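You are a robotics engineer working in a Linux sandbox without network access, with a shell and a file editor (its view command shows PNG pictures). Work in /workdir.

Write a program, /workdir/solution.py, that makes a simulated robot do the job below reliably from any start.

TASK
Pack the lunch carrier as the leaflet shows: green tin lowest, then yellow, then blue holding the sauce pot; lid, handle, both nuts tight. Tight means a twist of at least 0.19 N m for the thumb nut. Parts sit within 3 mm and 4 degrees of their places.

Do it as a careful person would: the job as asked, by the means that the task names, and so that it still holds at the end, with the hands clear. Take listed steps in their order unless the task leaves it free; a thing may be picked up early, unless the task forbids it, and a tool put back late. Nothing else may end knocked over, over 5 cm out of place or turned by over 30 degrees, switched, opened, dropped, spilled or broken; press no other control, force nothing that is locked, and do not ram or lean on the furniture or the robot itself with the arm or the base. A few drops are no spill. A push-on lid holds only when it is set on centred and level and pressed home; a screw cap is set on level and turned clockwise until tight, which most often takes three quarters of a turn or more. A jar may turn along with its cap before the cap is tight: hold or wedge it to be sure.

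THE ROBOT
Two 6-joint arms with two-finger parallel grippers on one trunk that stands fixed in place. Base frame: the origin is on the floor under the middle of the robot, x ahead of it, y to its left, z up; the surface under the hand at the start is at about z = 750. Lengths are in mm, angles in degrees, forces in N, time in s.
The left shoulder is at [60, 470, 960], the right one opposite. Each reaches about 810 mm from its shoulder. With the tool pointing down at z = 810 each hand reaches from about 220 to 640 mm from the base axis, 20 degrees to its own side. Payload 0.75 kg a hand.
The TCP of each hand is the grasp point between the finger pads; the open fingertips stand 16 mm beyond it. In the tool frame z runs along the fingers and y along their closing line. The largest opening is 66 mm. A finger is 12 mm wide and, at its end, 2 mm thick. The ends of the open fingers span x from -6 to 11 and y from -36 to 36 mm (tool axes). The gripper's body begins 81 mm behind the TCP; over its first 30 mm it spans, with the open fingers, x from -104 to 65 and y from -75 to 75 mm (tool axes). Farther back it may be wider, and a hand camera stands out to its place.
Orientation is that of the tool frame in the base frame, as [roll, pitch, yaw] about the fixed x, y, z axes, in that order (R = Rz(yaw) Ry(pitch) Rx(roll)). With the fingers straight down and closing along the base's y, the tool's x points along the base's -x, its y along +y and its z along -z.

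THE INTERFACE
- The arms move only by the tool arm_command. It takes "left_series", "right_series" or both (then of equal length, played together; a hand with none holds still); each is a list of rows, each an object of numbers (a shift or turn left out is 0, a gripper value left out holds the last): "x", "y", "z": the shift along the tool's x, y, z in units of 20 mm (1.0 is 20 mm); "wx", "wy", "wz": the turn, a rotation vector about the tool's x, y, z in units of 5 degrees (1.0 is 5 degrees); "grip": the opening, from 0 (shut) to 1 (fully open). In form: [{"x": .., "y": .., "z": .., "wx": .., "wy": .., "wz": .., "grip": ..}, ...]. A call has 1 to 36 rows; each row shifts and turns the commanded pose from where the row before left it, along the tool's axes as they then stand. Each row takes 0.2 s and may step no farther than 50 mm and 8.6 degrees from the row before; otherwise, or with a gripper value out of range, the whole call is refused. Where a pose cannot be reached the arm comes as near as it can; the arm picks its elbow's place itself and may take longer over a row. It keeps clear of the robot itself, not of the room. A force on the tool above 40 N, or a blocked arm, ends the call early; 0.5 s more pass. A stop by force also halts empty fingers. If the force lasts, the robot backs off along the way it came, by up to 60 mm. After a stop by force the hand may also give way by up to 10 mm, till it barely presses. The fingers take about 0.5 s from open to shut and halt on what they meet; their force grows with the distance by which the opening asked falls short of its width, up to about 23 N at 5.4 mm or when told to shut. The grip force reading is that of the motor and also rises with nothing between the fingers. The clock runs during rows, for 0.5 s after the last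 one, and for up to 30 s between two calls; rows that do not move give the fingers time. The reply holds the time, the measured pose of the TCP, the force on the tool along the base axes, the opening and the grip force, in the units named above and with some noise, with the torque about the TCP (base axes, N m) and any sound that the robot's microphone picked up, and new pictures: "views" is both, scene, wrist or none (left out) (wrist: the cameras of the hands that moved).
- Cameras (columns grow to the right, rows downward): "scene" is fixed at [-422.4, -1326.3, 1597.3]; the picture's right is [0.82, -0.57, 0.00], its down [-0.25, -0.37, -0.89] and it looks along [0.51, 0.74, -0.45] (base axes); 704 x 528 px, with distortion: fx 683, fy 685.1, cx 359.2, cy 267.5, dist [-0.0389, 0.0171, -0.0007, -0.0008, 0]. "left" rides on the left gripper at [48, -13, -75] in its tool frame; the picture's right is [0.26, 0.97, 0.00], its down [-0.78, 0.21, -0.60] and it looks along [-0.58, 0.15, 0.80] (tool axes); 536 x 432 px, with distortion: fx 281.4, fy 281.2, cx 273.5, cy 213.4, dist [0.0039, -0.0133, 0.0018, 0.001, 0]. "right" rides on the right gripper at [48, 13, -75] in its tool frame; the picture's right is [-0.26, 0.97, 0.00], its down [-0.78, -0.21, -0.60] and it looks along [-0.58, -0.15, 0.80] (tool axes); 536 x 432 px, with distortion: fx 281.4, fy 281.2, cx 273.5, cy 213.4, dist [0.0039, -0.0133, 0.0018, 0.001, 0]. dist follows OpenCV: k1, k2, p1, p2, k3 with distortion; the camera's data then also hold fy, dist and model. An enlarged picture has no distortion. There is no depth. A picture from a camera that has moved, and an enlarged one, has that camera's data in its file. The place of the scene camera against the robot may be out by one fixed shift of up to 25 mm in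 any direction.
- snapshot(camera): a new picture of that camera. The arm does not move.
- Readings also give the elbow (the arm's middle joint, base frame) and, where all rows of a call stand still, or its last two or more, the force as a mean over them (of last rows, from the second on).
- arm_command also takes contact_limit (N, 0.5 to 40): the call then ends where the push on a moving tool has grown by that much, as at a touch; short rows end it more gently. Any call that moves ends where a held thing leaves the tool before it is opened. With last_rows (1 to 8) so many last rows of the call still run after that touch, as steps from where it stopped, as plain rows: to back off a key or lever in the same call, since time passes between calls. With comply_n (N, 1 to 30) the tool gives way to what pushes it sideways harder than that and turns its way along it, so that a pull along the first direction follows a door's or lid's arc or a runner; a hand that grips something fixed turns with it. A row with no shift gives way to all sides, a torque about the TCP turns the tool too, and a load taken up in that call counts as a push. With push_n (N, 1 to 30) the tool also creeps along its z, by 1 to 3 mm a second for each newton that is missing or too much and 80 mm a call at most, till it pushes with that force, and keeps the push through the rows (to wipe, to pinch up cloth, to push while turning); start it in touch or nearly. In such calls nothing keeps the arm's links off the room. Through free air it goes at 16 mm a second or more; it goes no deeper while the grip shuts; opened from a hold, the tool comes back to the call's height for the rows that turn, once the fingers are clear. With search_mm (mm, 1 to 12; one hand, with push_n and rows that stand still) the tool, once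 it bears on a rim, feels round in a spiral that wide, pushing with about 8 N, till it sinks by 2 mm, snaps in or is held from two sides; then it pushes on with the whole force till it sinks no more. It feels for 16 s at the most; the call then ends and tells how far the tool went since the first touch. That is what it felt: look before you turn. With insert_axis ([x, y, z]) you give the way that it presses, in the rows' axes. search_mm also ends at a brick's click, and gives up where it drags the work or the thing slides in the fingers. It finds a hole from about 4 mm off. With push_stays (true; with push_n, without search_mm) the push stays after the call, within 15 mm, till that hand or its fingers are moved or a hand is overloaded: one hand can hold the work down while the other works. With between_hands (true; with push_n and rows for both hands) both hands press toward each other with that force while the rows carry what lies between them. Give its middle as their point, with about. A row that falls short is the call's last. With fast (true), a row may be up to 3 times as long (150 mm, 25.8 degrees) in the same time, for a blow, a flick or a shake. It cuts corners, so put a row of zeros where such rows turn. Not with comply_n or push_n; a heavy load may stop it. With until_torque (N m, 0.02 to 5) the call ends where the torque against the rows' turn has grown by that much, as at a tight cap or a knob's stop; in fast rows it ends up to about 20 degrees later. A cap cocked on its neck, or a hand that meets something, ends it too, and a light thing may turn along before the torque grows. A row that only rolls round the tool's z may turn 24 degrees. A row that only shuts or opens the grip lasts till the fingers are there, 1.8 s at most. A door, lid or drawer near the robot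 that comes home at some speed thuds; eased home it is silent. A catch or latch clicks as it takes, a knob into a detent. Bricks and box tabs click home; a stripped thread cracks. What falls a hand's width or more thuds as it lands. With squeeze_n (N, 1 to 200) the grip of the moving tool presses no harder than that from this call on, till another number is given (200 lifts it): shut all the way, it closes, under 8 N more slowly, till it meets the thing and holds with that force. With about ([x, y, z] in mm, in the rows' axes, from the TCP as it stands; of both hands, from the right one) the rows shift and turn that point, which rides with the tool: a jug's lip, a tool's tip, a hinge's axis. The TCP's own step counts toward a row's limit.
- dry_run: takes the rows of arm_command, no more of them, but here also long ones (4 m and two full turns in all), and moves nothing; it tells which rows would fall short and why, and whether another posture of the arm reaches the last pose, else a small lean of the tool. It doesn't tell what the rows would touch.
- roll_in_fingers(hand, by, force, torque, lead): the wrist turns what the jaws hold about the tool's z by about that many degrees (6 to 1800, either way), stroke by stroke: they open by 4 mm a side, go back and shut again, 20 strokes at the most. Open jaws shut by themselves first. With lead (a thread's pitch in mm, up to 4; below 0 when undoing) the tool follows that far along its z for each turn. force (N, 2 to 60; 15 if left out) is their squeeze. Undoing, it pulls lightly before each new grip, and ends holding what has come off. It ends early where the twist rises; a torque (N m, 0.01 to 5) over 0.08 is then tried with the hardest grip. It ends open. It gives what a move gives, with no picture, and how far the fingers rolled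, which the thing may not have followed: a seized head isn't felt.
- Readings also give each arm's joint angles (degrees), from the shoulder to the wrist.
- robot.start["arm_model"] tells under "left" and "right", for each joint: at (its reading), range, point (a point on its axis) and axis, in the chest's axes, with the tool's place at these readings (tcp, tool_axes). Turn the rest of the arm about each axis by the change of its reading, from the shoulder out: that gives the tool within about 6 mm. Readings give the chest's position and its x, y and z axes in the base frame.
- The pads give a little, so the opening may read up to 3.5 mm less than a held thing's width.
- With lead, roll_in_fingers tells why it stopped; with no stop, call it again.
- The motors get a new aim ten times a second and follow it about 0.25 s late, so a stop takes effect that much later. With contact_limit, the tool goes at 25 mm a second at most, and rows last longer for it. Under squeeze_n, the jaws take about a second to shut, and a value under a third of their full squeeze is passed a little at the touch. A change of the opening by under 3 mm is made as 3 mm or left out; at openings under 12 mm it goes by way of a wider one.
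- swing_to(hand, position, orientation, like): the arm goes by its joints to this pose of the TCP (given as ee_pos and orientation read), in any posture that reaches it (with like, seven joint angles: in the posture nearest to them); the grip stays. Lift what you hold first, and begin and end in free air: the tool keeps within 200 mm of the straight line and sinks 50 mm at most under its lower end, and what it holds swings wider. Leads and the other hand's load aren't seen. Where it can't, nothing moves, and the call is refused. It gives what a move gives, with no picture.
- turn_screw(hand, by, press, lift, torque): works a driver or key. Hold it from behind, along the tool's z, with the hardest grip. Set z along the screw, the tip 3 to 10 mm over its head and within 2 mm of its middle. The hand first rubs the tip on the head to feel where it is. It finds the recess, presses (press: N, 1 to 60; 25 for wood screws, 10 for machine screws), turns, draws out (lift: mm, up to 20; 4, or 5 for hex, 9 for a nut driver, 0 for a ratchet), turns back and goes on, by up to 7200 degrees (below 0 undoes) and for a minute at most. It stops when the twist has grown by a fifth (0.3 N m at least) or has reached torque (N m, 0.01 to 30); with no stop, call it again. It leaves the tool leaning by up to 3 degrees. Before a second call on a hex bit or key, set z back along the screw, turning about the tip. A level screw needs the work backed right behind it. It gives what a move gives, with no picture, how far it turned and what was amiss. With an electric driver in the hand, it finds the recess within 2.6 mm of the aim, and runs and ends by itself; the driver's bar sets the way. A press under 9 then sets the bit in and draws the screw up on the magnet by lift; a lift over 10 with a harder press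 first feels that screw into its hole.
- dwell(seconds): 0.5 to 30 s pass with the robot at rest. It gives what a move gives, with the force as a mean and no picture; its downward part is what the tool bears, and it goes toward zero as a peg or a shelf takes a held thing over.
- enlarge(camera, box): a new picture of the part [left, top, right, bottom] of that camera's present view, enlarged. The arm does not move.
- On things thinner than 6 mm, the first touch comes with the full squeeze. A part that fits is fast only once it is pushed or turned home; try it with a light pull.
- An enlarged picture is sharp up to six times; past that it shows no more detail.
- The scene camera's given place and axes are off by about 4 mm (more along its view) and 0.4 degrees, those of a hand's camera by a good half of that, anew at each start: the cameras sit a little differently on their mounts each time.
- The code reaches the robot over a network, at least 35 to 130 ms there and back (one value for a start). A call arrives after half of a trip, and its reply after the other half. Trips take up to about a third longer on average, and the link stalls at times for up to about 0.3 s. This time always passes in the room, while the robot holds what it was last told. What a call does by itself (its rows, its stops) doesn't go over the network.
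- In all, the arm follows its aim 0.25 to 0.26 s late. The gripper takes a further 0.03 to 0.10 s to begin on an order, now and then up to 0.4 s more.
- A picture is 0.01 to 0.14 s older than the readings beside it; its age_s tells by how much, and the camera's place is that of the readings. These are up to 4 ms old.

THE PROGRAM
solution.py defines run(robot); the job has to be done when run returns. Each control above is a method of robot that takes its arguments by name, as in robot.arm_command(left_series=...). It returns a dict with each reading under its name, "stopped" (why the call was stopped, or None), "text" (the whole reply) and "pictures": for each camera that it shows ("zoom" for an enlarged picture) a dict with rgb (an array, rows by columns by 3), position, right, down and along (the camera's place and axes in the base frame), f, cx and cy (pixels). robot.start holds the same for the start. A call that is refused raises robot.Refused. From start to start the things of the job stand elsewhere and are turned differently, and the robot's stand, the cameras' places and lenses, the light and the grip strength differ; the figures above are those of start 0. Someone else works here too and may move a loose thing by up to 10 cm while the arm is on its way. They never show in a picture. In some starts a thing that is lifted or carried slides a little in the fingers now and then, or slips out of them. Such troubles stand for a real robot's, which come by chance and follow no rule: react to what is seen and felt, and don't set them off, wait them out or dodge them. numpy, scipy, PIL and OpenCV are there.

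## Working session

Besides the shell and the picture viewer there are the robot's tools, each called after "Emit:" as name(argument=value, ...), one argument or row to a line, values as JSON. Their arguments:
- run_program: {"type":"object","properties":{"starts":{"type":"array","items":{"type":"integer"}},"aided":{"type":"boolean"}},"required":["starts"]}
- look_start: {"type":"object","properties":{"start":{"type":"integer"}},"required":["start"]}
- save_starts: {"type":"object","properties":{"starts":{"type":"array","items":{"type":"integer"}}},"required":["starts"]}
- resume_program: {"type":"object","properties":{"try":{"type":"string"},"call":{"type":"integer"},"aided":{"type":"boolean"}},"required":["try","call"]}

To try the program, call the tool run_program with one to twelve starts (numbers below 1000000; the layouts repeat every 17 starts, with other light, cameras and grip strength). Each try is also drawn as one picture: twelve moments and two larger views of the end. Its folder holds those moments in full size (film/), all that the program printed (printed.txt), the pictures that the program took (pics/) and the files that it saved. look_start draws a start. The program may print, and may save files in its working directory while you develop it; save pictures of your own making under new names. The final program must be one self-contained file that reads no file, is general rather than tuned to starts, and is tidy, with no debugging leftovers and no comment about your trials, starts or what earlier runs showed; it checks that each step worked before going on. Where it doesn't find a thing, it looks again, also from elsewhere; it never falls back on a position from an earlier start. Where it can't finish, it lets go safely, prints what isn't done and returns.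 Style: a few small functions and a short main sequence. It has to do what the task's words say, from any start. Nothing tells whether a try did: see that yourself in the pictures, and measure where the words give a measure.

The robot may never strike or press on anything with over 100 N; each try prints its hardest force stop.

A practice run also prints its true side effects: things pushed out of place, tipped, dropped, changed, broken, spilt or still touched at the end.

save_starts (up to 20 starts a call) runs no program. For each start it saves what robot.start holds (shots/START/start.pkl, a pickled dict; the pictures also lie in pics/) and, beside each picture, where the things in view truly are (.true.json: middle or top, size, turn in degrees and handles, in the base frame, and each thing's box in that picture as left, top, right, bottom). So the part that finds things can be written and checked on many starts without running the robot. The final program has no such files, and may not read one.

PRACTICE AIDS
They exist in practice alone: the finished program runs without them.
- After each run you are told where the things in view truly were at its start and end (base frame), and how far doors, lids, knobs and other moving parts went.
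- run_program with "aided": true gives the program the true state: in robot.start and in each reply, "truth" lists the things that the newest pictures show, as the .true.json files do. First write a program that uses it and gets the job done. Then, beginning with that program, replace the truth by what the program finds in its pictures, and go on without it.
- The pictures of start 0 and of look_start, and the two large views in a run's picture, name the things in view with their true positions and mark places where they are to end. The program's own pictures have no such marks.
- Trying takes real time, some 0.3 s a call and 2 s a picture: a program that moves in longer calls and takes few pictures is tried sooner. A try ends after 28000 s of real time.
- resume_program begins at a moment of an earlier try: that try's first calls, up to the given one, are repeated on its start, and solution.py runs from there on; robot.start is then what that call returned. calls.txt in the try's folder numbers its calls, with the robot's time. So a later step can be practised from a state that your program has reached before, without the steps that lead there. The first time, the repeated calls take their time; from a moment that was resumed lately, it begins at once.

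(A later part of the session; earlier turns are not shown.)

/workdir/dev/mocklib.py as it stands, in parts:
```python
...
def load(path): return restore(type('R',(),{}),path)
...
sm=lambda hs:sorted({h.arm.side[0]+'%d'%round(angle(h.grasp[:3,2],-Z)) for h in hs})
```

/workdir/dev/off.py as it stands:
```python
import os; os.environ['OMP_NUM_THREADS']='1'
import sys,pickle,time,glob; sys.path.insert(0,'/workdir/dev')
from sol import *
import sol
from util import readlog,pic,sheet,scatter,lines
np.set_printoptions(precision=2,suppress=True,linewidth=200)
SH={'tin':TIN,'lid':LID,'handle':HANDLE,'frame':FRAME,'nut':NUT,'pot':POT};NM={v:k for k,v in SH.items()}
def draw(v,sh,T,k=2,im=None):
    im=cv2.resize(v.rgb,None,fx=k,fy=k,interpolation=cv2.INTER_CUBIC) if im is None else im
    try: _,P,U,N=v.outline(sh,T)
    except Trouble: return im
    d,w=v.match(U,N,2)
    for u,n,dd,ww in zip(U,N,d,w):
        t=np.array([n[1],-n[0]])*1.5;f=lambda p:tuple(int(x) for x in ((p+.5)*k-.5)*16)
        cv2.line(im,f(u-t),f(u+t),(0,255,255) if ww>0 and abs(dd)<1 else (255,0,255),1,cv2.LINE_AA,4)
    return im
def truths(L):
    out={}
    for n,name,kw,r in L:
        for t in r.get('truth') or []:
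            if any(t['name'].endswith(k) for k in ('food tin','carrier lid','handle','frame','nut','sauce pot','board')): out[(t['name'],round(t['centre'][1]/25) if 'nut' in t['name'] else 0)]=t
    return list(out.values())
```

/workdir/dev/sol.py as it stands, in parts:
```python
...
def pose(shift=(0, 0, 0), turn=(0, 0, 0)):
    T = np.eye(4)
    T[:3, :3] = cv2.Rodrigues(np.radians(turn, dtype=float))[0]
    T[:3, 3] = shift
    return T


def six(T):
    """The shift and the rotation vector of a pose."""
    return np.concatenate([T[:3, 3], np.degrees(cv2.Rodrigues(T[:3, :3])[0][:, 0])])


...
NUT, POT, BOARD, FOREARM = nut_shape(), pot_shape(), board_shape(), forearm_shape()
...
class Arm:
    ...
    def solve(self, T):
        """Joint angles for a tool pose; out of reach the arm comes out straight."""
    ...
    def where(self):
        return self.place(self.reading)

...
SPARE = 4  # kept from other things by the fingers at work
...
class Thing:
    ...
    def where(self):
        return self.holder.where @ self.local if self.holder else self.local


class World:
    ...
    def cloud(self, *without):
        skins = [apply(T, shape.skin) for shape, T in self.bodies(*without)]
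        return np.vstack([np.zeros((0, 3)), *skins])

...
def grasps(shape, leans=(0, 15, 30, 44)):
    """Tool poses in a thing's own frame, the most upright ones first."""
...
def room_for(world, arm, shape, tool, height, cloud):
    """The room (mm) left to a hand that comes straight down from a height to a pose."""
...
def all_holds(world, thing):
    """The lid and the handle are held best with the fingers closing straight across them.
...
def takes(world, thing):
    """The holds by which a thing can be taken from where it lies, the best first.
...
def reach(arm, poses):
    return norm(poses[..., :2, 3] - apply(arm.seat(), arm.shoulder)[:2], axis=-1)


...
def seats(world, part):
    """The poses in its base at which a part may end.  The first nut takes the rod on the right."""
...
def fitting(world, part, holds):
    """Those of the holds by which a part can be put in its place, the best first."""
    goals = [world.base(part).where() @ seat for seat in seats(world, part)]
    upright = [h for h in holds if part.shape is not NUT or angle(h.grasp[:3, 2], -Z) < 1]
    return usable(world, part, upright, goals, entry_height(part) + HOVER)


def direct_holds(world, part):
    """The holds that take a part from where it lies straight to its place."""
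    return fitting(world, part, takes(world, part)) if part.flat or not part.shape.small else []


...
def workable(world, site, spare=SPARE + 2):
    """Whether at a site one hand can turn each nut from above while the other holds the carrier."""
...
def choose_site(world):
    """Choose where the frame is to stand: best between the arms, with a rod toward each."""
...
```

Emit:
run_program(
  starts=[113,114,115,116,117,118,119,120,121,122,123,124],
  aided=true,
)

```text
start 113: the program ran to its end; ended at 1977 s after 998 calls; force stops 0; side effects: none; picture: runs/044_start113/film.png
truly, at the start (base frame, mm): carrier frame middle [480.0, 50.0, 839.0], turned -90.0 degrees; green food tin middle [526.0, 274.0, 779.0], turned 178.0 degrees; yellow food tin middle [400.0, -135.0, 779.0], turned -90.0 degrees; blue food tin middle [423.0, 434.0, 779.0], turned -180.0 degrees; red sauce pot middle [340.0, 196.0, 769.0], turned 57.0 degrees; carrier lid middle [507.0, -334.0, 768.0], turned 85.0 degrees; carrier handle middle [368.0, 67.0, 781.0], turned -102.0 degrees; thumb nut middle [559.0, -196.0, 761.0], turned -22.0 degrees; thumb nut middle [368.0, -262.0, 765.0], turned -117.0 degrees; long bamboo board middle [445.0, 50.0, 754.0], turned -90.0 degrees; rice crumb middle [612.0, -126.0, 753.0], turned -90.0 degrees; lunch leaflet middle [663.0, 65.0, 874.0], turned -90.0 degrees
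truly, at the end (base frame, mm): carrier frame middle [383.0, 33.0, 839.0], turned -107.0 degrees; green food tin middle [384.0, 32.0, 787.0], turned -107.0 degrees; yellow food tin middle [384.0, 33.0, 824.0], turned 73.0 degrees; blue food tin middle [384.0, 33.0, 862.0], turned 73.0 degrees; red sauce pot middle [384.0, 33.0, 865.0], turned 69.0 degrees; carrier lid middle [383.0, 33.0, 889.0], turned 74.0 degrees; carrier handle middle [383.0, 33.0, 922.0], turned -107.0 degrees; thumb nut middle [403.0, 98.0, 914.0], turned -84.0 degrees; thumb nut middle [363.0, -32.0, 914.0], turned 37.0 degrees
lost the nut

start 114: the program ran to its end; ended at 1893 s after 889 calls; force stops 0; side effects: none; picture: runs/044_start114/film.png
truly, at the start (base frame, mm): carrier frame middle [530.0, 100.0, 839.0], turned -90.0 degrees; green food tin middle [523.0, 278.0, 779.0], turned 5.0 degrees; yellow food tin middle [450.0, -85.0, 779.0], turned -90.0 degrees; blue food tin middle [461.0, 514.0, 779.0], turned -8.0 degrees; red sauce pot middle [437.0, 404.0, 769.0], turned 118.0 degrees; carrier lid middle [593.0, -222.0, 768.0], turned 72.0 degrees; carrier handle middle [388.0, 90.0, 781.0], turned -90.0 degrees; thumb nut middle [565.0, -35.0, 765.0], turned -90.0 degrees; thumb nut middle [439.0, 137.0, 765.0], turned -34.0 degrees; long bamboo board middle [495.0, 100.0, 754.0], turned -90.0 degrees; lunch leaflet middle [713.0, 115.0, 874.0], turned -90.0 degrees
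truly, at the end (base frame, mm): carrier frame middle [428.0, 118.0, 839.0], turned -111.0 degrees; green food tin middle [429.0, 117.0, 787.0], turned -111.0 degrees; yellow food tin middle [429.0, 118.0, 825.0], turned -110.0 degrees; blue food tin middle [428.0, 119.0, 862.0], turned -111.0 degrees; red sauce pot middle [427.0, 119.0, 865.0], turned 73.0 degrees; carrier lid middle [427.0, 119.0, 889.0], turned 69.0 degrees; carrier handle middle [427.0, 118.0, 922.0], turned -111.0 degrees; thumb nut middle [404.0, 55.0, 914.0], turned 114.0 degrees; thumb nut middle [452.0, 182.0, 914.0], turned -87.0 degrees
the left hand is held up
the left hand is held up

start 115: the program ran to its end; ended at 1959 s after 967 calls; force stops 0; side effects: none; picture: runs/044_start115/film.png
truly, at the start (base frame, mm): carrier frame middle [430.0, -50.0, 839.0], turned -90.0 degrees; green food tin middle [435.0, 135.0, 779.0], turned -90.0 degrees; yellow food tin middle [350.0, -235.0, 779.0], turned -90.0 degrees; blue food tin middle [401.0, 322.0, 779.0], turned 148.0 degrees; red sauce pot middle [276.0, 196.0, 766.0], turned 139.0 degrees; carrier lid middle [462.0, -429.0, 768.0], turned -171.0 degrees; carrier handle middle [320.0, -45.0, 781.0], turned -90.0 degrees; thumb nut middle [447.0, -276.0, 765.0], turned 107.0 degrees; thumb nut middle [349.0, -341.0, 765.0], turned 87.0 degrees; rice crumb middle [550.0, -248.0, 753.0], turned 50.0 degrees; rice crumb middle [562.0, -226.0, 753.0], turned -90.0 degrees; rice crumb middle [557.0, -182.0, 753.0], turned 120.0 degrees; rice crumb middle [590.0, -202.0, 753.0], turned -20.0 degrees; long bamboo board middle [395.0, -50.0, 754.0], turned -90.0 degrees; rice crumb middle [622.0, -214.0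, 753.0], turned -170.0 degrees; lunch leaflet middle [613.0, -35.0, 874.0], turned -90.0 degrees
truly, at the end (base frame, mm): carrier frame middle [384.0, -23.0, 839.0], turned -82.0 degrees; green food tin middle [383.0, -23.0, 787.0], turned -82.0 degrees; yellow food tin middle [384.0, -22.0, 824.0], turned -82.0 degrees; blue food tin middle [384.0, -23.0, 862.0], turned 98.0 degrees; red sauce pot middle [384.0, -24.0, 865.0], turned 114.0 degrees; carrier lid middle [383.0, -22.0, 889.0], turned -82.0 degrees; carrier handle middle [383.0, -23.0, 922.0], turned -82.0 degrees; thumb nut middle [374.0, 45.0, 914.0], turned -162.0 degrees; thumb nut middle [393.0, -90.0, 914.0], turned -128.0 degrees; rice crumb middle [550.0, -248.0, 753.0], turned 50.0 degrees; pitcher lid middle [803.0, -530.0, 985.0], turned -170.0 degrees; rice crumb middle [562.0, -226.0, 753.0], turned -90.0 degrees; rice crumb middle [557.0, -182.0, 753.0], turned 120.0 degrees; rice crumb middle [590.0, -202.0, 753.0], turned -20.0 degrees
lost the green tin
cannot find: green tin

start 116: the program ran to its end; ended at 1291 s after 613 calls; force stops 0; side effects: none; picture: runs/044_start116/film.png
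truly, at the start (base frame, mm): carrier frame middle [524.0, 17.0, 839.0], turned -91.0 degrees; green food tin middle [531.0, 202.0, 779.0], turned -91.0 degrees; yellow food tin middle [442.0, -167.0, 779.0], turned -91.0 degrees; blue food tin middle [439.0, 393.0, 779.0], turned -78.0 degrees; red sauce pot middle [396.0, 162.0, 769.0], turned -17.0 degrees; carrier lid middle [561.0, -366.0, 768.0], turned 150.0 degrees; carrier handle middle [414.0, 23.0, 781.0], turned -91.0 degrees; thumb nut middle [604.0, -135.0, 760.0], turned 156.0 degrees; thumb nut middle [425.0, -297.0, 765.0], turned -42.0 degrees; long bamboo board middle [489.0, 18.0, 754.0], turned -91.0 degrees; lunch leaflet middle [713.0, 65.0, 874.0], turned -90.0 degrees
truly, at the end (base frame, mm): carrier frame middle [432.0, 13.0, 839.0], turned -109.0 degrees; green food tin middle [433.0, 12.0, 786.0], turned -109.0 degrees; yellow food tin middle [433.0, 13.0, 824.0], turned -109.0 degrees; blue food tin middle [433.0, 12.0, 862.0], turned -109.0 degrees; red sauce pot middle [434.0, 11.0, 865.0], turned -5.0 degrees; carrier lid middle [433.0, 12.0, 889.0], turned 71.0 degrees; carrier handle middle [433.0, 12.0, 922.0], turned -109.0 degrees; thumb nut middle [401.0, 195.0, 765.0], turned 133.0 degrees; thumb nut middle [410.0, -51.0, 916.0], turned -129.0 degrees
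no way to bring the nut to the frame
no way to bring the nut to the frame
no way to bring the nut to the frame
no way to bring the nut to the frame
no way to bring the nut to the frame
no way to bring the nut to the frame
no way to bring the nut to the frame
Not done: screw on the second nut; tighten the second nut; tighten the first nut

start 117: the program ran to its end; ended at 1863 s after 909 calls; force stops 0; side effects: none; picture: runs/044_start117/film.png
truly, at the start (base frame, mm): carrier frame middle [480.0, -100.0, 839.0], turned -90.0 degrees; green food tin middle [485.0, 85.0, 779.0], turned -90.0 degrees; yellow food tin middle [400.0, -285.0, 779.0], turned -90.0 degrees; blue food tin middle [410.0, 311.0, 779.0], turned 155.0 degrees; red sauce pot middle [343.0, 46.0, 769.0], turned 8.0 degrees; carrier lid middle [452.0, -474.0, 768.0], turned 147.0 degrees; carrier handle middle [370.0, -95.0, 781.0], turned -90.0 degrees; thumb nut middle [327.0, -53.0, 760.0], turned 16.0 degrees; thumb nut middle [514.0, -208.0, 765.0], turned -64.0 degrees; long bamboo board middle [445.0, -100.0, 754.0], turned -90.0 degrees; lunch leaflet middle [663.0, -85.0, 874.0], turned -90.0 degrees
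truly, at the end (base frame, mm): carrier frame middle [427.0, -6.0, 839.0], turned -92.0 degrees; green food tin middle [428.0, -7.0, 787.0], turned -92.0 degrees; yellow food tin middle [427.0, -6.0, 824.0], turned -92.0 degrees; blue food tin middle [427.0, -7.0, 862.0], turned 88.0 degrees; red sauce pot middle [427.0, -8.0, 865.0], turned -23.0 degrees; carrier lid middle [427.0, -6.0, 889.0], turned 88.0 degrees; carrier handle middle [426.0, -6.0, 922.0], turned -92.0 degrees; thumb nut middle [429.0, 61.0, 914.0], turned 62.0 degrees; thumb nut middle [425.0, -74.0, 914.0], turned 135.0 degrees; rice crumb middle [600.0, -298.0, 753.0], turned 50.0 degrees; rice crumb middle [612.0, -276.0, 753.0], turned -90.0 degrees; rice crumb middle [607.0, -232.0, 753.0], turned 120.0 degrees; rice crumb middle [640.0, -252.0, 753.0], turned -20.0 degrees
lost the nut
the right arm stopped: stopped in row 3 (right hand): the held thing left the tool; the commanded pose is now the measured one
lost the lid

start 118: the program ran to its end; ended at 1738 s after 847 calls; force stops 0; side effects: none; picture: runs/044_start118/film.png
truly, at the start (base frame, mm): carrier frame middle [523.0, -95.0, 839.0], turned -91.0 degrees; green food tin middle [571.0, 140.0, 779.0], turned 178.0 degrees; yellow food tin middle [440.0, -279.0, 779.0], turned -91.0 degrees; blue food tin middle [500.0, 321.0, 779.0], turned 9.0 degrees; red sauce pot middle [400.0, 142.0, 769.0], turned 92.0 degrees; carrier lid middle [546.0, -487.0, 768.0], turned 174.0 degrees; carrier handle middle [455.0, 53.0, 781.0], turned -174.0 degrees; thumb nut middle [584.0, 45.0, 765.0], turned -5.0 degrees; thumb nut middle [428.0, -406.0, 765.0], turned 150.0 degrees; long bamboo board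 middle [488.0, -94.0, 754.0], turned -91.0 degrees; lunch leaflet middle [713.0, -85.0, 874.0], turned -90.0 degrees
truly, at the end (base frame, mm): carrier frame middle [434.0, 2.0, 839.0], turned -92.0 degrees; green food tin middle [434.0, 2.0, 787.0], turned -92.0 degrees; yellow food tin middle [434.0, 3.0, 825.0], turned -92.0 degrees; blue food tin middle [434.0, 2.0, 862.0], turned 88.0 degrees; red sauce pot middle [434.0, 0.0, 865.0], turned 62.0 degrees; carrier lid middle [434.0, 2.0, 889.0], turned -92.0 degrees; carrier handle middle [433.0, 2.0, 922.0], turned -92.0 degrees; thumb nut middle [436.0, 70.0, 914.0], turned 55.0 degrees; thumb nut middle [432.0, -66.0, 914.0], turned -68.0 degrees; rice crumb middle [662.0, -276.0, 753.0], turned -90.0 degrees

start 119: the program ran to its end; ended at 1824 s after 917 calls; force stops 0; side effects: none; picture: runs/044_start119/film.png
truly, at the start (base frame, mm): carrier frame middle [516.0, -39.0, 839.0], turned -90.0 degrees; green food tin middle [522.0, 146.0, 779.0], turned -90.0 degrees; yellow food tin middle [436.0, -224.0, 779.0], turned -90.0 degrees; blue food tin middle [496.0, 359.0, 779.0], turned 138.0 degrees; red sauce pot middle [416.0, 167.0, 769.0], turned 19.0 degrees; carrier lid middle [525.0, -369.0, 768.0], turned -90.0 degrees; carrier handle middle [406.0, -33.0, 781.0], turned -90.0 degrees; thumb nut middle [438.0, -371.0, 765.0], turned -126.0 degrees; thumb nut middle [598.0, -217.0, 760.0], turned -46.0 degrees; long bamboo board middle [481.0, -39.0, 754.0], turned -90.0 degrees; rice crumb middle [662.0, -226.0, 753.0], turned -90.0 degrees; rice crumb middle [690.0, -202.0, 753.0], turned -20.0 degrees; lunch leaflet middle [705.0, -30.0, 874.0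], turned -88.0 degrees; rice crumb middle [722.0, -214.0, 753.0], turned -170.0 degrees; dirty spoon middle [830.0, -311.0, 766.0], turned 0.0 degrees; swirl plate middle [810.0, -342.0, 761.0], turned -90.0 degrees
truly, at the end (base frame, mm): carrier frame middle [423.0, -11.0, 839.0], turned -93.0 degrees; green food tin middle [423.0, -12.0, 787.0], turned -93.0 degrees; yellow food tin middle [423.0, -10.0, 824.0], turned -93.0 degrees; blue food tin middle [422.0, -11.0, 862.0], turned 88.0 degrees; red sauce pot middle [423.0, -13.0, 865.0], turned -16.0 degrees; carrier lid middle [422.0, -11.0, 889.0], turned -93.0 degrees; carrier handle middle [422.0, -11.0, 922.0], turned -93.0 degrees; thumb nut middle [419.0, -79.0, 914.0], turned 178.0 degrees; thumb nut middle [426.0, 57.0, 914.0], turned -72.0 degrees
lost the frame

start 120: the program ran to its end; ended at 586 s after 313 calls; force stops 0; side effects: none; picture: runs/044_start120/film.png
truly, at the start (base frame, mm): carrier frame middle [524.0, -37.0, 839.0], turned -91.0 degrees; green food tin middle [532.0, 148.0, 779.0], turned -91.0 degrees; yellow food tin middle [441.0, -220.0, 779.0], turned -91.0 degrees; blue food tin middle [478.0, 376.0, 779.0], turned -18.0 degrees; red sauce pot middle [440.0, 192.0, 769.0], turned 41.0 degrees; carrier lid middle [482.0, -414.0, 768.0], turned 27.0 degrees; carrier handle middle [414.0, -30.0, 781.0], turned -91.0 degrees; thumb nut middle [526.0, -189.0, 765.0], turned -109.0 degrees; thumb nut middle [374.0, -116.0, 762.0], turned -153.0 degrees; long bamboo board middle [489.0, -36.0, 754.0], turned -91.0 degrees; lunch leaflet middle [713.0, -35.0, 874.0], turned -90.0 degrees
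truly, at the end (base frame, mm): carrier frame middle [524.0, -37.0, 839.0], turned -91.0 degrees; green food tin middle [532.0, 148.0, 779.0], turned -91.0 degrees; yellow food tin middle [441.0, -220.0, 779.0], turned -91.0 degrees; blue food tin middle [478.0, 376.0, 779.0], turned -18.0 degrees; red sauce pot middle [440.0, 192.0, 769.0], turned 41.0 degrees; carrier lid middle [482.0, -414.0, 768.0], turned 27.0 degrees; carrier handle middle [557.0, -265.0, 781.0], turned -106.0 degrees; thumb nut middle [526.0, -189.0, 765.0], turned -109.0 degrees; thumb nut middle [414.0, 141.0, 765.0], turned -166.0 degrees
lost the nut
lost the nut
lost the nut
no place for the frame within reach
no place for the frame within reach
no place for the frame within reach
no place for the frame within reach
no place for the frame within reach
no place for the frame within reach
no place for the frame within reach
Not done: put on the green tin; put on the yellow tin; put on the blue tin; put on the sauce pot; put on the lid; put on the handle; screw on the first nut; screw on the second nut; tighten the second nut; tighten the first nut

start 121: the program ran to its end; ended at 1853 s after 898 calls; force stops 0; side effects: none; picture: runs/044_start121/film.png
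truly, at the start (base frame, mm): carrier frame middle [524.0, 1.0, 839.0], turned -89.0 degrees; green food tin middle [525.0, 186.0, 779.0], turned -89.0 degrees; yellow food tin middle [440.0, -205.0, 779.0], turned 7.0 degrees; blue food tin middle [412.0, 387.0, 779.0], turned 69.0 degrees; red sauce pot middle [378.0, 225.0, 769.0], turned 74.0 degrees; carrier lid middle [558.0, -360.0, 768.0], turned -14.0 degrees; carrier handle middle [414.0, 4.0, 781.0], turned -89.0 degrees; thumb nut middle [562.0, -133.0, 765.0], turned -89.0 degrees; thumb nut middle [594.0, -212.0, 765.0], turned 96.0 degrees; long bamboo board middle [489.0, 0.0, 754.0], turned -89.0 degrees
truly, at the end (base frame, mm): carrier frame middle [439.0, -6.0, 839.0], turned -99.0 degrees; green food tin middle [439.0, -7.0, 787.0], turned -99.0 degrees; yellow food tin middle [439.0, -6.0, 824.0], turned -98.0 degrees; blue food tin middle [438.0, -7.0, 862.0], turned -99.0 degrees; red sauce pot middle [439.0, -8.0, 865.0], turned 35.0 degrees; carrier lid middle [438.0, -7.0, 889.0], turned -99.0 degrees; carrier handle middle [439.0, -6.0, 922.0], turned -99.0 degrees; thumb nut middle [450.0, 61.0, 914.0], turned 26.0 degrees; thumb nut middle [428.0, -74.0, 914.0], turned -153.0 degrees
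lost the frame

start 122: the program ran to its end; ended at 1358 s after 666 calls; force stops 0; side effects: none; picture: runs/044_start122/film.png
truly, at the start (base frame, mm): carrier frame middle [371.0, 60.0, 839.0], turned 96.0 degrees; green food tin middle [385.0, 235.0, 779.0], turned -90.0 degrees; yellow food tin middle [300.0, -135.0, 779.0], turned -90.0 degrees; blue food tin middle [288.0, 473.0, 779.0], turned -115.0 degrees; red sauce pot middle [267.0, 243.0, 769.0], turned 136.0 degrees; carrier lid middle [296.0, -319.0, 768.0], turned 97.0 degrees; carrier handle middle [270.0, 55.0, 781.0], turned -90.0 degrees; thumb nut middle [400.0, -99.0, 765.0], turned -132.0 degrees; thumb nut middle [415.0, -145.0, 765.0], turned -90.0 degrees; long bamboo board middle [345.0, 50.0, 754.0], turned -90.0 degrees; rice crumb middle [500.0, -148.0, 753.0], turned 50.0 degrees; rice crumb middle [507.0, -82.0, 753.0], turned 120.0 degrees; rice crumb middle [512.0, -126.0, 753.0], turned -90.0 degrees; rice crumb middle [540.0, -102.0, 753.0], turned -20.0 degrees; lunch leaflet middle [563.0, 65.0, 874.0], turned -90.0 degrees; rice crumb middle [572.0, -114.0, 753.0], turned -170.0 degrees
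truly, at the end (base frame, mm): carrier frame middle [374.0, 16.0, 839.0], turned 92.0 degrees; green food tin middle [375.0, 16.0, 786.0], turned -88.0 degrees; yellow food tin middle [375.0, 16.0, 824.0], turned -88.0 degrees; blue food tin middle [375.0, 16.0, 862.0], turned 92.0 degrees; red sauce pot middle [376.0, 15.0, 865.0], turned 109.0 degrees; carrier lid middle [375.0, 16.0, 889.0], turned 92.0 degrees; carrier handle middle [375.0, 16.0, 922.0], turned -88.0 degrees; thumb nut middle [288.0, -61.0, 771.0], turned -140.0 degrees; thumb nut middle [376.0, -52.0, 915.0], turned 118.0 degrees; pitcher lid middle [753.0, -430.0, 985.0], turned -170.0 degrees; dish rag middle [619.0, 364.0, 753.0], its own corners [[520.0, 470.0, 754.0], [602.0, 222.0, 754.0], [712.0, 259.0, 755.0], [634.0, 504.0, 753.0]], 99% lying open; amber pitcher middle [729.0, -434.0, 860.0], turned -170.0 degrees
the right hand finds no place to look from
lost the yellow tin
the right arm stopped: stopped in row 4 (right hand): the held thing left the tool; the commanded pose is now the measured one
the left arm stopped: stopped in row 6 (left hand): the held thing left the tool; the commanded pose is now the measured one
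no way to bring the nut to the frame
no way to bring the nut to the frame
no way to bring the nut to the frame
no way to bring the nut to the frame
no way to bring the nut to the frame
no way to bring the nut to the frame
Not done: screw on the second nut; tighten the second nut; tighten the first nut

start 123: the program ran to its end; ended at 2077 s after 1030 calls; force stops 0; side effects: none; picture: runs/044_start123/film.png
truly, at the start (base frame, mm): carrier frame middle [573.0, -92.0, 839.0], turned -90.0 degrees; green food tin middle [577.0, 93.0, 779.0], turned -90.0 degrees; yellow food tin middle [492.0, -253.0, 779.0], turned -178.0 degrees; blue food tin middle [501.0, 286.0, 779.0], turned -59.0 degrees; red sauce pot middle [462.0, 78.0, 769.0], turned -90.0 degrees; carrier lid middle [654.0, -418.0, 767.0], turned -89.0 degrees; carrier handle middle [440.0, -36.0, 781.0], turned -95.0 degrees; thumb nut middle [464.0, -356.0, 765.0], turned 83.0 degrees; thumb nut middle [641.0, -288.0, 765.0], turned 4.0 degrees; long bamboo board middle [538.0, -92.0, 754.0], turned -90.0 degrees
truly, at the end (base frame, mm): carrier frame middle [482.0, -149.0, 839.0], turned -70.0 degrees; green food tin middle [483.0, -149.0, 787.0], turned -70.0 degrees; yellow food tin middle [482.0, -149.0, 825.0], turned -70.0 degrees; blue food tin middle [482.0, -150.0, 862.0], turned -70.0 degrees; red sauce pot middle [482.0, -150.0, 865.0], turned -41.0 degrees; carrier lid middle [482.0, -149.0, 889.0], turned -70.0 degrees; carrier handle middle [481.0, -149.0, 922.0], turned -70.0 degrees; thumb nut middle [505.0, -213.0, 914.0], turned 103.0 degrees; thumb nut middle [458.0, -85.0, 914.0], turned -73.0 degrees
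the fingers have missed the nut

start 124: the program ran to its end; ended at 2012 s after 924 calls; force stops 0; side effects: none; picture: runs/044_start124/film.png
truly, at the start (base frame, mm): carrier frame middle [422.0, 71.0, 839.0], turned -90.0 degrees; green food tin middle [426.0, 256.0, 779.0], turned -90.0 degrees; yellow food tin middle [309.0, -196.0, 779.0], turned 93.0 degrees; blue food tin middle [361.0, 490.0, 779.0], turned -166.0 degrees; red sauce pot middle [325.0, 210.0, 769.0], turned -100.0 degrees; carrier lid middle [471.0, -248.0, 768.0], turned 124.0 degrees; carrier handle middle [312.0, 75.0, 781.0], turned -90.0 degrees; thumb nut middle [409.0, -75.0, 765.0], turned -35.0 degrees; thumb nut middle [356.0, -39.0, 765.0], turned -61.0 degrees; long bamboo board middle [387.0, 70.0, 754.0], turned -90.0 degrees; lunch leaflet middle [613.0, 115.0, 874.0], turned -90.0 degrees
truly, at the end (base frame, mm): carrier frame middle [327.0, 51.0, 839.0], turned -107.0 degrees; green food tin middle [327.0, 50.0, 787.0], turned -107.0 degrees; yellow food tin middle [327.0, 52.0, 824.0], turned 73.0 degrees; blue food tin middle [326.0, 51.0, 862.0], turned 73.0 degrees; red sauce pot middle [327.0, 50.0, 865.0], turned -53.0 degrees; carrier lid middle [327.0, 51.0, 889.0], turned 73.0 degrees; carrier handle middle [326.0, 51.0, 922.0], turned -107.0 degrees; thumb nut middle [306.0, -14.0, 914.0], turned 124.0 degrees; thumb nut middle [347.0, 116.0, 914.0], turned -137.0 degrees; pitcher lid middle [803.0, -380.0, 985.0], turned -170.0 degrees; dish rag middle [669.0, 414.0, 753.0], its own corners [[570.0, 520.0, 754.0], [652.0, 272.0, 754.0], [762.0, 309.0, 755.0], [684.0, 554.0, 753.0]], 99% lying open; amber pitcher middle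 [779.0, -384.0, 860.0], turned -170.0 degrees
the left arm stopped: stopped in row 6 (left hand): the held thing left the tool; the commanded pose is now the measured one
lost the sauce pot
the left arm stopped: stopped in row 4 (left hand): the held thing left the tool; the commanded pose is now the measured one
```

```bash
cd /workdir; python dev/tight2.py '044:*'; grep -E "PICK|SITE|!! [^f]|saw frame" runs/044_start116/dbg.txt | sed -n '/SITE/,$p' | sed 's/  */ /g; s/ z \[.*//' | cut -c1-120 | head -50
```

```text
== 044_start113
  898 left grip 33: 24>312:0.04 167>166:-0.14* 30>26:0.20 29>18:0.25 29>27:0.32 28>26:0.31 3>5:-0.15* 
  970 right grip 33: 31>301:0.23 12>0:-0.09* 17>0:-0.18* 
== 044_start114
  769 left grip 29: 24>306:0.06 225>203:-0.17* 30>15:0.20 29>28:0.24 29>27:0.31 30>12:0.08 12>6:-0.15* 24>306:0.13 219>205:-0.07* 31>0:0.06 29>0:0.11 29>0:0.10 29>0:0.17 10>0:-0.13* 
== 044_start115
  851 left grip 22: 24>300:0.07 219>204:-0.07* 29>20:0.20 29>26:0.25 29>3:0.22 29>2:0.23 11>10:-0.11* 
  920 right grip 22: 24>299:0.10 202>186:-0.06* 30>0:0.17 29>0:0.16 30>0:0.21 29>0:0.14 20>0:-0.10* 
== 044_start116
== 044_start117
  781 left grip 33: 24>311:0.01 258>251:-0.21* 29>28:0.24 29>12:0.22 29>28:0.31 29>27:0.30 4>7:-0.16* 
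  849 right grip 33: 24>299:0.11 24>296:0.20 32>21:-0.18* 30>1:0.19 29>0:0.17 30>0:0.10 29>0:0.16 4>-5:-0.15* 
== 044_start118
  728 left grip 28: 24>303:0.07 232>215:-0.03* 30>25:0.21 29>9:0.21 29>27:0.27 29>3:0.29 15>13:-0.09* 
  797 right grip 27: 32>299:0.03 22>4:-0.11* 29>-1:0.27 29>1:0.29 29>0:0.25 29>0:0.31 4>-6:-0.15* 
== 044_start119
  797 left grip 22: 24>307:0.08 182>183:-0.17* 29>26:0.28 30>29:0.28 28>1:0.26 30>1:0.20 21>20:-0.07* 
  869 right grip 23: 24>287:0.13 47>36:-0.13* 30>0:0.16 28>0:0.26 29>0:0.22 29>0:0.23 20>0:-0.10* 
== 044_start120
== 044_start121
  779 left grip 31: 24>307:0.08 252>232:-0.18* 30>16:0.21 29>24:0.25 29>4:0.28 30>7:0.05 8>5:-0.16* 
  849 right grip 30: 24>302:0.17 70>61:-0.14* 30>10:0.31 28>0:0.34 29>0:0.31 29>0:0.28 4>-5:-0.20* 
== 044_start122
== 044_start123
  832 right grip 20: 24>302:0.06 24>326:0.14 50>27:0.02* 29>4:0.20 30>17:0.14 29>9:0.10 29>3:0.21 29>2:0.15 47>13:-0.02* 29>2:0.15 29>2:0.18 29>5:0.19 29>2:0.19 26>1:-0.07* 24>293:0.20 108>67:-0.04* 30>0:0.13 29>0:0.11 29>0:0.13 29>0:0.13 17>0:-0.11* 
== 044_start124
  808 left grip 29: 24>307:0.07 191>191:-0.13* 30>23:0.27 29>26:0.29 30>12:0.10 29>17:0.34 4>-5:-0.22* 
  875 right grip 29: 24>295:0.14 28>14:-0.18* 30>1:0.36 29>0:0.31 28>0:0.30 29>0:0.32 2>-6:-0.12* 
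 87 219 SITE [430. 15. 758. 0. 0. 74.]
 89 229 saw frame l 0.80/317 n 6 flat [529.7 13.5 758. ] err [ 5.7 -3.5 0. ] yaw 0.0 tilt 0.0/0
 94 234 PICK handle left lean 0 [ 3. 0. 44.] -> [448. 191. 758. 0. 0. 104.]
 113 275 saw frame l 0.61/337 n 7 flat [529.7 13.4 758.1] err [ 5.7 -3.6 0.1] yaw 0.0 tilt 0.0/0
 115 275 PICK nut right lean 30 [-1. -0. 19.] -> [406. 31. 758. 0. 0. -1.]
 141 330 PICK nut left lean 0 [ 3. 0. 19.] -> [481. 270. 758. 0. 0. -31.]
 164 373 saw frame r 0.62/342 n 8 flat [530. 13.5 758.1] err [ 6.1 -3.5 0.1] yaw 0.0 tilt 0.0/0
 170 384 PICK frame left lean 30 [ 68. 7. 130.] -> [430. 15. 758. 0. 0. 74.]
 175 398 saw frame l 0.82/202 n 9 flat [530. 13.3 758.1] err [ 6.1 -3.7 0.1] yaw -0.0 tilt 0.0/0
 188 418 saw frame l 0.69/149 n 1 flat [430.2 14.9 758. ] err [ 5.2 -4.1 0. ] yaw -1.9 tilt 0.0/0
 191 422 saw frame l 0.66/344 n 1 flat [430.4 15.4 758. ] err [ 5.4 -3.6 0. ] yaw -0.9 tilt 0.0/0
 191 422 PICK green tin left lean 0 [ 3. 51. 43.] -> [430. 15. 764. 0. 0. 75.]
 206 458 saw frame r 0.72/316 n 1 flat [430.3 15.7 758. ] err [ 5.3 -3.3 0. ] yaw -1.1 tilt 0.0/0
 209 464 saw frame r 0.68/290 n 2 flat [430.4 15.2 758. ] err [ 5.4 -3.8 0. ] yaw -0.9 tilt 0.0/0
 231 498 saw frame r 0.60/208 n 1 flat [431. 16.6 758. ] err [ 6. -1.4 -0. ] yaw -0.9 tilt 0.0/0
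 234 504 saw frame r 0.54/231 n 2 flat [430.7 15.5 758. ] err [ 5.7 -2.5 0. ] yaw -0.9 tilt 0.0/0
 236 510 PICK yellow tin right lean 15 [-5. 51. 42.] -> [431. 15. 802. 0. 0. 75.]
 254 547 saw frame l 0.68/256 n 1 flat [432.7 14.4 758. ] err [ 7.7 -3.6 0. ] yaw -1.6 tilt 0.0/0
 259 561 saw frame l 0.69/189 n 2 flat [431.5 14.5 758. ] err [ 6.5 -3.5 0. ] yaw -0.6 tilt 0.0/0
 276 588 saw frame l 0.66/214 n 1 flat [431.3 15.1 758. ] err [ 5.3 -3.9 0. ] yaw -0.7 tilt 0.0/0
 280 597 saw frame l 0.69/208 n 2 flat [431.5 15.7 758.1] err [ 5.5 -3.3 0.1] yaw -0.8 tilt 0.0/0
 282 602 PICK blue tin left lean 0 [34. 38. 43.] -> [431. 16. 841. 0. -0. 75.]
 301 642 saw frame r 0.67/161 n 1 flat [432.3 16.1 758. ] err [ 6.3 -2.9 -0. ] yaw -0.8 tilt 0.0/0
 305 648 saw frame r 0.59/163 n 2 flat [431.6 16.1 758. ] err [ 5.5 -2.9 -0. ] yaw -0.8 tilt 0.0/0
 333 685 saw frame r 0.73/169 n 1 flat [431.4 15.5 758. ] err [ 5.4 -3.5 0. ] yaw -1.3 tilt 0.0/0
 338 698 saw frame r 0.55/196 n 2 flat [432. 15.2 758. ] err [ 6. -3.8 0. ] yaw -1.0 tilt 0.0/0
 340 702 PICK sauce pot left lean 15 [ 1. -0. 29.] -> [432. 15. 853. 0. -0. 15.]
 378 773 PICK lid right lean 0 [-69. -0. 22.] -> [432. 15. 879. 0. 0. 75.]
 399 816 saw frame l 0.54/230 n 1 flat [433.3 14.5 758. ] err [ 7.3 -3.5 -0. ] yaw -0.7 tilt 0.0/0
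 403 825 saw frame l 0.71/167 n 2 flat [432.3 14.9 758. ] err [ 6.4 -3.1 0. ] yaw -0.5 tilt 0.0/0
 422 851 saw frame l 0.61/169 n 1 flat [431.7 15.5 758. ] err [ 5.7 -2.5 -0. ] yaw -0.8 tilt 0.0/0
 426 858 saw frame l 0.67/190 n 2 flat [431.8 15.8 758. ] err [ 5.8 -2.2 0. ] yaw -0.9 tilt 0.0/0
 428 863 PICK handle left lean 30 [ 7. 0. 41.] -> [432. 16. 899. 0. 0. 75.]
 453 922 saw frame r 0.62/151 n 2 flat [431.4 15.5 758. ] err [ 5.4 -2.5 -0. ] yaw -0.7 tilt 0.0/0
 470 947 saw frame r 0.58/129 n 1 flat [431.7 14.4 758. ] err [ 5.7 -3.6 0. ] yaw -1.1 tilt 0.0/0
 475 958 saw frame r 0.58/159 n 2 flat [431.5 14.5 758. ] err [ 5.5 -3.5 0. ] yaw -0.8 tilt 0.0/0
 477 962 PICK nut right lean 0 [-1. -3. 19.] -> [414. -51. 907. 0. 0. 15.]
 499 1017 saw frame l 0.69/205 n 2 flat [432. 15. 758.] err [ 6. -3. 0.] yaw -0.7 tilt 0.0/0
 504 1032 saw frame l 0.61/125 n 3 flat [432.1 15. 758. ] err [ 6. -3. 0.] yaw -0.6 tilt 0.0/0
 574 1217 PICK nut left lean 0 [ 2. -3. 19.] -> [408. 191. 758. 0. 0. -31.]
```

```bash
cd /workdir && grep -v "checkpoint\|out of sight" runs/044_start120/dbg.txt | sed -n '/SITE/,$p' | sed 's/  */ /g; s/ z \[.*//; s/yaw 0.0 //' | grep -v "saw [gybslh]" | cut -c1-110 | head -70
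```

```text
 98 245 SITE [433. -6. 758. 0. 0. 88.]
 105 263 saw nut r 0.85/102 n 3 flat [ 532.6 -191.1 758. ] err [ 6.6 -2.1 0. ] tilt 0.0/0
 105 263 PICK handle right lean 0 [-3. -0. 44.] -> [ 562. -266. 758. 0. 0. 73.]
 111 273 trimmed in 0 [-0.8 0.8 -0.5] w 31.0
 114 278 held 10.1
 118 289 let go 9.0
 125 298 saw nut r 0.84/102 n 4 flat [ 532.6 -190.9 758.1] err [ 6.6 -1.9 0.1] tilt 0.0/0
 126 298 no fit NUT [ 386. -118. 758.] 0.48/162
 127 298 saw frame r 0.60/340 n 9 flat [531.7 -38.5 758.1] err [ 7.7 -1.6 0.1] yaw -0.1 tilt 0.0/0
 129 301 no fit NUT [ 386. -118. 758.] 0.45/193
 129 301 !! shift lost the nut
 129 301 SCAN right [ 494. -121. 758.]
 133 304 no fit NUT [476. 180. 758.] 0.41/90
 134 304 saw nut r 0.76/121 n 1 [ 385.5 -115.7 750.3] err [ 5.9 0.3 -7.4] tilt 52.7/52
 137 310 saw nut r 0.73/102 n 5 flat [ 532.6 -190.8 758.1] err [ 6.6 -1.8 0.1] tilt 0.0/0
 138 310 no fit NUT [ 385. -116. 750.] 0.39/188
 139 310 saw frame r 0.63/343 n 10 flat [531.7 -38.5 758.1] err [ 7.7 -1.5 0.1] yaw -0.1 tilt 0.0/0
 141 313 no fit NUT [ 385. -116. 750.] 0.46/190
 141 313 !! shift lost the nut
 141 313 SCAN right [ 494. -119. 758.]
 145 316 no fit NUT [478. 180. 758.] 0.41/86
 146 316 saw nut r 0.64/81 n 1 [ 385.2 -115.1 749.6] err [ 5.6 1. -8.2] tilt 52.9/52
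 149 322 saw nut r 0.84/102 n 6 flat [ 532.7 -190.8 758. ] err [ 6.7 -1.8 0. ] tilt 0.0/0
 150 322 no fit NUT [ 385. -115. 750.] 0.48/199
 151 322 saw frame r 0.77/324 n 11 flat [531.7 -38.4 758.1] err [ 7.7 -1.4 0.1] yaw -0.1 tilt 0.1/0
 153 325 no fit NUT [ 385. -115. 750.] 0.42/157
 153 325 !! shift lost the nut
 153 325 SCAN right [ 494. -118. 758.]
 157 328 saw nut r 0.73/141 n 1 [ 384.5 -116.6 750.5] err [ 4.9 -0.5 -7.3] tilt 52.8/52
 160 333 saw nut r 0.80/102 n 7 flat [ 532.8 -190.7 758. ] err [ 6.8 -1.7 0. ] tilt 0.0/0
 161 333 no fit NUT [ 384. -117. 750.] 0.43/162
 162 333 saw frame r 0.64/343 n 12 flat [531.7 -38.3 758.1] err [ 7.7 -1.4 0.1] yaw -0.1 tilt 0.1/0
 164 336 saw nut r 0.55/161 n 2 [ 385.8 -117.8 755.8] err [ 6.2 -1.7 -2. ] tilt 52.9/52
 164 336 PICK nut right lean 0 [ 3. 0. 19.] -> [408. -38. 758. 0. 0. -1.]
 168 343 saw nut r 0.84/102 n 3 [ 386.2 -118.2 757.2] err [ 6.6 -2.1 -0.6] tilt 53.1/52
 171 348 trimmed in 1 [-0.2 -0.3 -1.1] w 35.0
 174 352 held 24.4
 178 360 let go 24.4
 181 364 saw nut r 0.97/102 n 1 flat [417.2 -38.6 758. ] err [ 6.2 -1.6 -0. ] tilt 0.0/0
 185 376 saw nut l 0.92/102 n 2 flat [417.4 -38.6 758. ] err [ 6.4 -1.6 -0. ] tilt 0.0/0
 188 379 PICK nut left lean 15 [-0. 5. 18.] -> [421. 138. 758. 0. 0. -1.]
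 192 387 saw nut l 0.90/84 n 3 flat [417.4 -38.7 758. ] err [ 6.4 -1.7 -0. ] tilt 0.0/0
 195 392 trimmed in 1 [ 0.1 -0.2 0.1] w 35.0
 198 397 held 24.4
 202 405 let go 24.4
 205 408 saw nut l 0.89/84 n 1 flat [421.2 139.2 758. ] err [ 7.2 -1.8 0. ] tilt 0.0/0
 205 408 !! fit_part no place for the frame within reach
 206 412 !! fit_part no place for the frame within reach
 216 430 saw nut r 0.95/102 n 8 flat [ 532.3 -190.4 758. ] err [ 6.3 -1.4 0. ] tilt 0.0/0
 217 430 saw frame r 0.73/341 n 13 flat [531. -38. 758.1] err [ 7. -1.1 0.1] tilt 0.0/0
 222 441 saw nut l 0.90/102 n 2 flat [421.6 139.5 758. ] err [ 7.6 -1.5 0. ] tilt 0.0/0
 226 444 !! fit_part no place for the frame within reach
 234 456 saw nut r 0.90/102 n 9 flat [ 532.3 -190.3 758.1] err [ 6.3 -1.3 0.1] tilt 0.0/0
 235 456 saw frame r 0.67/343 n 14 flat [530.9 -38.1 758.1] err [ 6.9 -1.1 0.1] tilt 0.1/0
 239 466 saw nut l 0.84/102 n 3 flat [421.4 139.9 758. ] err [ 7.4 -1.1 -0. ] tilt 0.0/0
 243 470 !! fit_part no place for the frame within reach
 251 484 saw nut r 1.00/102 n 10 flat [ 532.3 -190.4 758.1] err [ 6.3 -1.4 0.1] tilt 0.0/0
 252 484 saw frame r 0.75/343 n 15 flat [530.9 -38.1 758.1] err [ 6.9 -1.2 0.1] tilt 0.1/0
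 256 494 saw nut l 0.75/102 n 4 flat [421.5 140. 758. ] err [ 7.5 -1. -0. ] tilt 0.0/0
 260 501 !! fit_part no place for the frame within reach
 268 516 saw nut r 0.89/102 n 11 flat [ 532.3 -190.5 758.1] err [ 6.3 -1.5 0.1] tilt 0.0/0
 269 516 saw frame r 0.64/336 n 16 flat [530.9 -38.2 758.1] err [ 7. -1.3 0.1] yaw -0.0 tilt 0.1/0
 273 525 saw nut l 0.95/102 n 5 flat [421.4 140.1 758. ] err [ 7.4 -0.9 0. ] tilt 0.0/0
 277 528 !! fit_part no place for the frame within reach
 285 540 saw nut r 0.90/102 n 12 flat [ 532.3 -190.5 758.1] err [ 6.3 -1.5 0.1] tilt 0.0/0
 286 540 saw frame r 0.73/342 n 17 flat [530.9 -38.2 758.1] err [ 7. -1.3 0.1] yaw -0.0 tilt 0.1/0
 290 550 saw nut l 0.88/102 n 6 flat [421.3 140.1 758. ] err [ 7.3 -0.9 0. ] tilt 0.0/0
 294 554 !! fit_part no place for the frame within reach
 302 567 saw nut r 0.92/102 n 13 flat [ 532.2 -190.6 758.1] err [ 6.2 -1.6 0.1] tilt 0.0/0
 303 567 saw frame r 0.61/341 n 18 flat [530.9 -38.3 758.1] err [ 7. -1.4 0.1] yaw -0.0 tilt 0.1/0
```

```bash
cd /workdir && ls runs/044_start116/cp_* runs/044_start120/cp_* runs/044_start122/cp_* | sed 's/.*start\(...\).cp_/\1:/; s/.pkl//' | sort -t: -k1,1 -k2,2n | tr '\n' ' '; cat > tmp/x116.py <<'EOF'
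import sys; sys.path.insert(0,'/workdir/dev')
from mocklib import *
import re
cps=sorted(int(re.findall(r'cp_(\d+)',f)[0]) for f in glob.glob('runs/044_start116/cp_*'))
for cp in [c for c in cps if c>560][:2]:
    w=load(f'runs/044_start116/cp_{cp}.pkl');p=w.parts[7];arm=w.arms[0]
    print(cp,six(w.frame.where()).round(1),six(p.where()).round(),p.flat)
    g=fitting(w,p,all_holds(w,p));t=takes(w,p)
    print(' takes',sm(t),[round(h.roll) for h in t if h.grasp[2,2]<-.99],'gives',sm(g),sorted({round(h.roll) for h in g}),'direct',len(direct_holds(w,p)))
    T=w.frame.where()@seats(w,p)[0];cloud=w.cloud(p,*w.arms)
    print(' reach',reach(arm,T),[(round(arm.solve(T@gr)[5]),round(room_for(w,arm,NUT,T@gr,43,cloud),1)) for gr in grasps(NUT)[:24]])
w=load('runs/044_start120/cp_205.pkl');f=w.frame
print(six(w.site),workable(w,w.site),workable(w,w.site,SPARE),sm(takes(w,f)),[(t.name,six(t.where()).round()[[0,1,5]].tolist()) for t in w.things])
print([[reach(a,w.site@pose(x*X)).round(1) for x in (68,-68)] for a in w.arms])
w=load('runs/044_start120/cp_205.pkl');print(choose_site(w),six(w.site))
EOF
python tmp/x116.py
```

```text
116:72 116:158 116:191 116:203 116:236 116:249 116:282 116:296 116:340 116:353 116:378 116:394 116:428 116:443 116:477 116:492 116:519 116:568 116:590 116:591 116:596 116:599 116:602 116:605 116:608 116:613 120:80 120:129 120:141 120:153 120:205 120:206 120:226 120:243 120:260 120:277 120:294 120:313 122:77 122:92 122:123 122:134 122:139 122:150 122:161 122:199 122:205 122:211 122:220 122:242 122:255 122:294 122:308 122:350 122:364 122:389 122:403 122:439 122:452 122:490 122:505 122:550 122:601 122:622 122:634 122:642 122:645 122:648 122:653 122:656 122:661 122:666 568 [438.3   9.3 758.   -0.   -0.   70. ] [482. 270. 758.  -0.  -0. -31.] True
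 takes ['l0', 'l15', 'l30', 'l44'] [-35, -20, -50, -5, -65, 9, -80, 24, -95, 39, -110, 54, -125, 69, -140, 84, -155, 99, 114, 129, 144, 159] gives [] [] direct 0
 reach 561.9574741632345 [(-65, 0), (114, 0), (-50, 0), (129, 0), (-35, 0), (145, 0), (-20, 0), (160, 0), (-5, 0), (175, 0), (10, 0), (-170, 0), (25, 0), (-155, 0), (40, 0), (-140, 0), (54, 0), (-125, 0), (69, 0), (-110, 0), (84, 0), (-95, 0), (99, 0), (-80, 0)]
590 [438.    9.6 758.   -0.   -0.   70.1] [407. 193. 758.  -0.   0. -31.] True
 takes ['l0', 'l15', 'l30', 'l44'] [-157, -142, -127, 157, -112, 142, -97, 127, -82, 112, -67, 97, -52, 82, 67, 52, 37, 8, 22, -7, -22] gives [] [] direct 0
 reach 561.4465750796044 [(-65, 0), (114, 0), (-50, 0), (130, 0), (-35, 0), (145, 0), (-20, 0), (160, 0), (-5, 0), (175, 0), (10, 0), (-170, 0), (25, 0), (-155, 0), (40, 0), (-140, 0), (55, 0), (-125, 0), (69, 0), (-110, 0), (84, 0), (-95, 0), (99, 0), (-80, 0)]
[432.86  -6.34 758.     0.     0.    88.5 ] False True ['l30', 'l44', 'r15', 'r30', 'r44'] [('frame', [531.0, -38.0, 89.0]), ('green tin', [539.0, 147.0, 89.0]), ('yellow tin', [448.0, -222.0, 89.0]), ('blue tin', [484.0, 375.0, 162.0]), ('sauce pot', [447.0, 191.0, -1.0]), ('lid', [488.0, -416.0, 27.0]), ('handle', [563.0, -267.0, 73.0]), ('nut', [532.0, -190.0, 2.0]), ('nut', [421.0, 139.0, -2.0])]
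[[np.float64(550.6), np.float64(654.6)], [np.float64(650.2), np.float64(542.5)]]
True [ 429.93 -118.3   758.      0.      0.    103.5 ]
```

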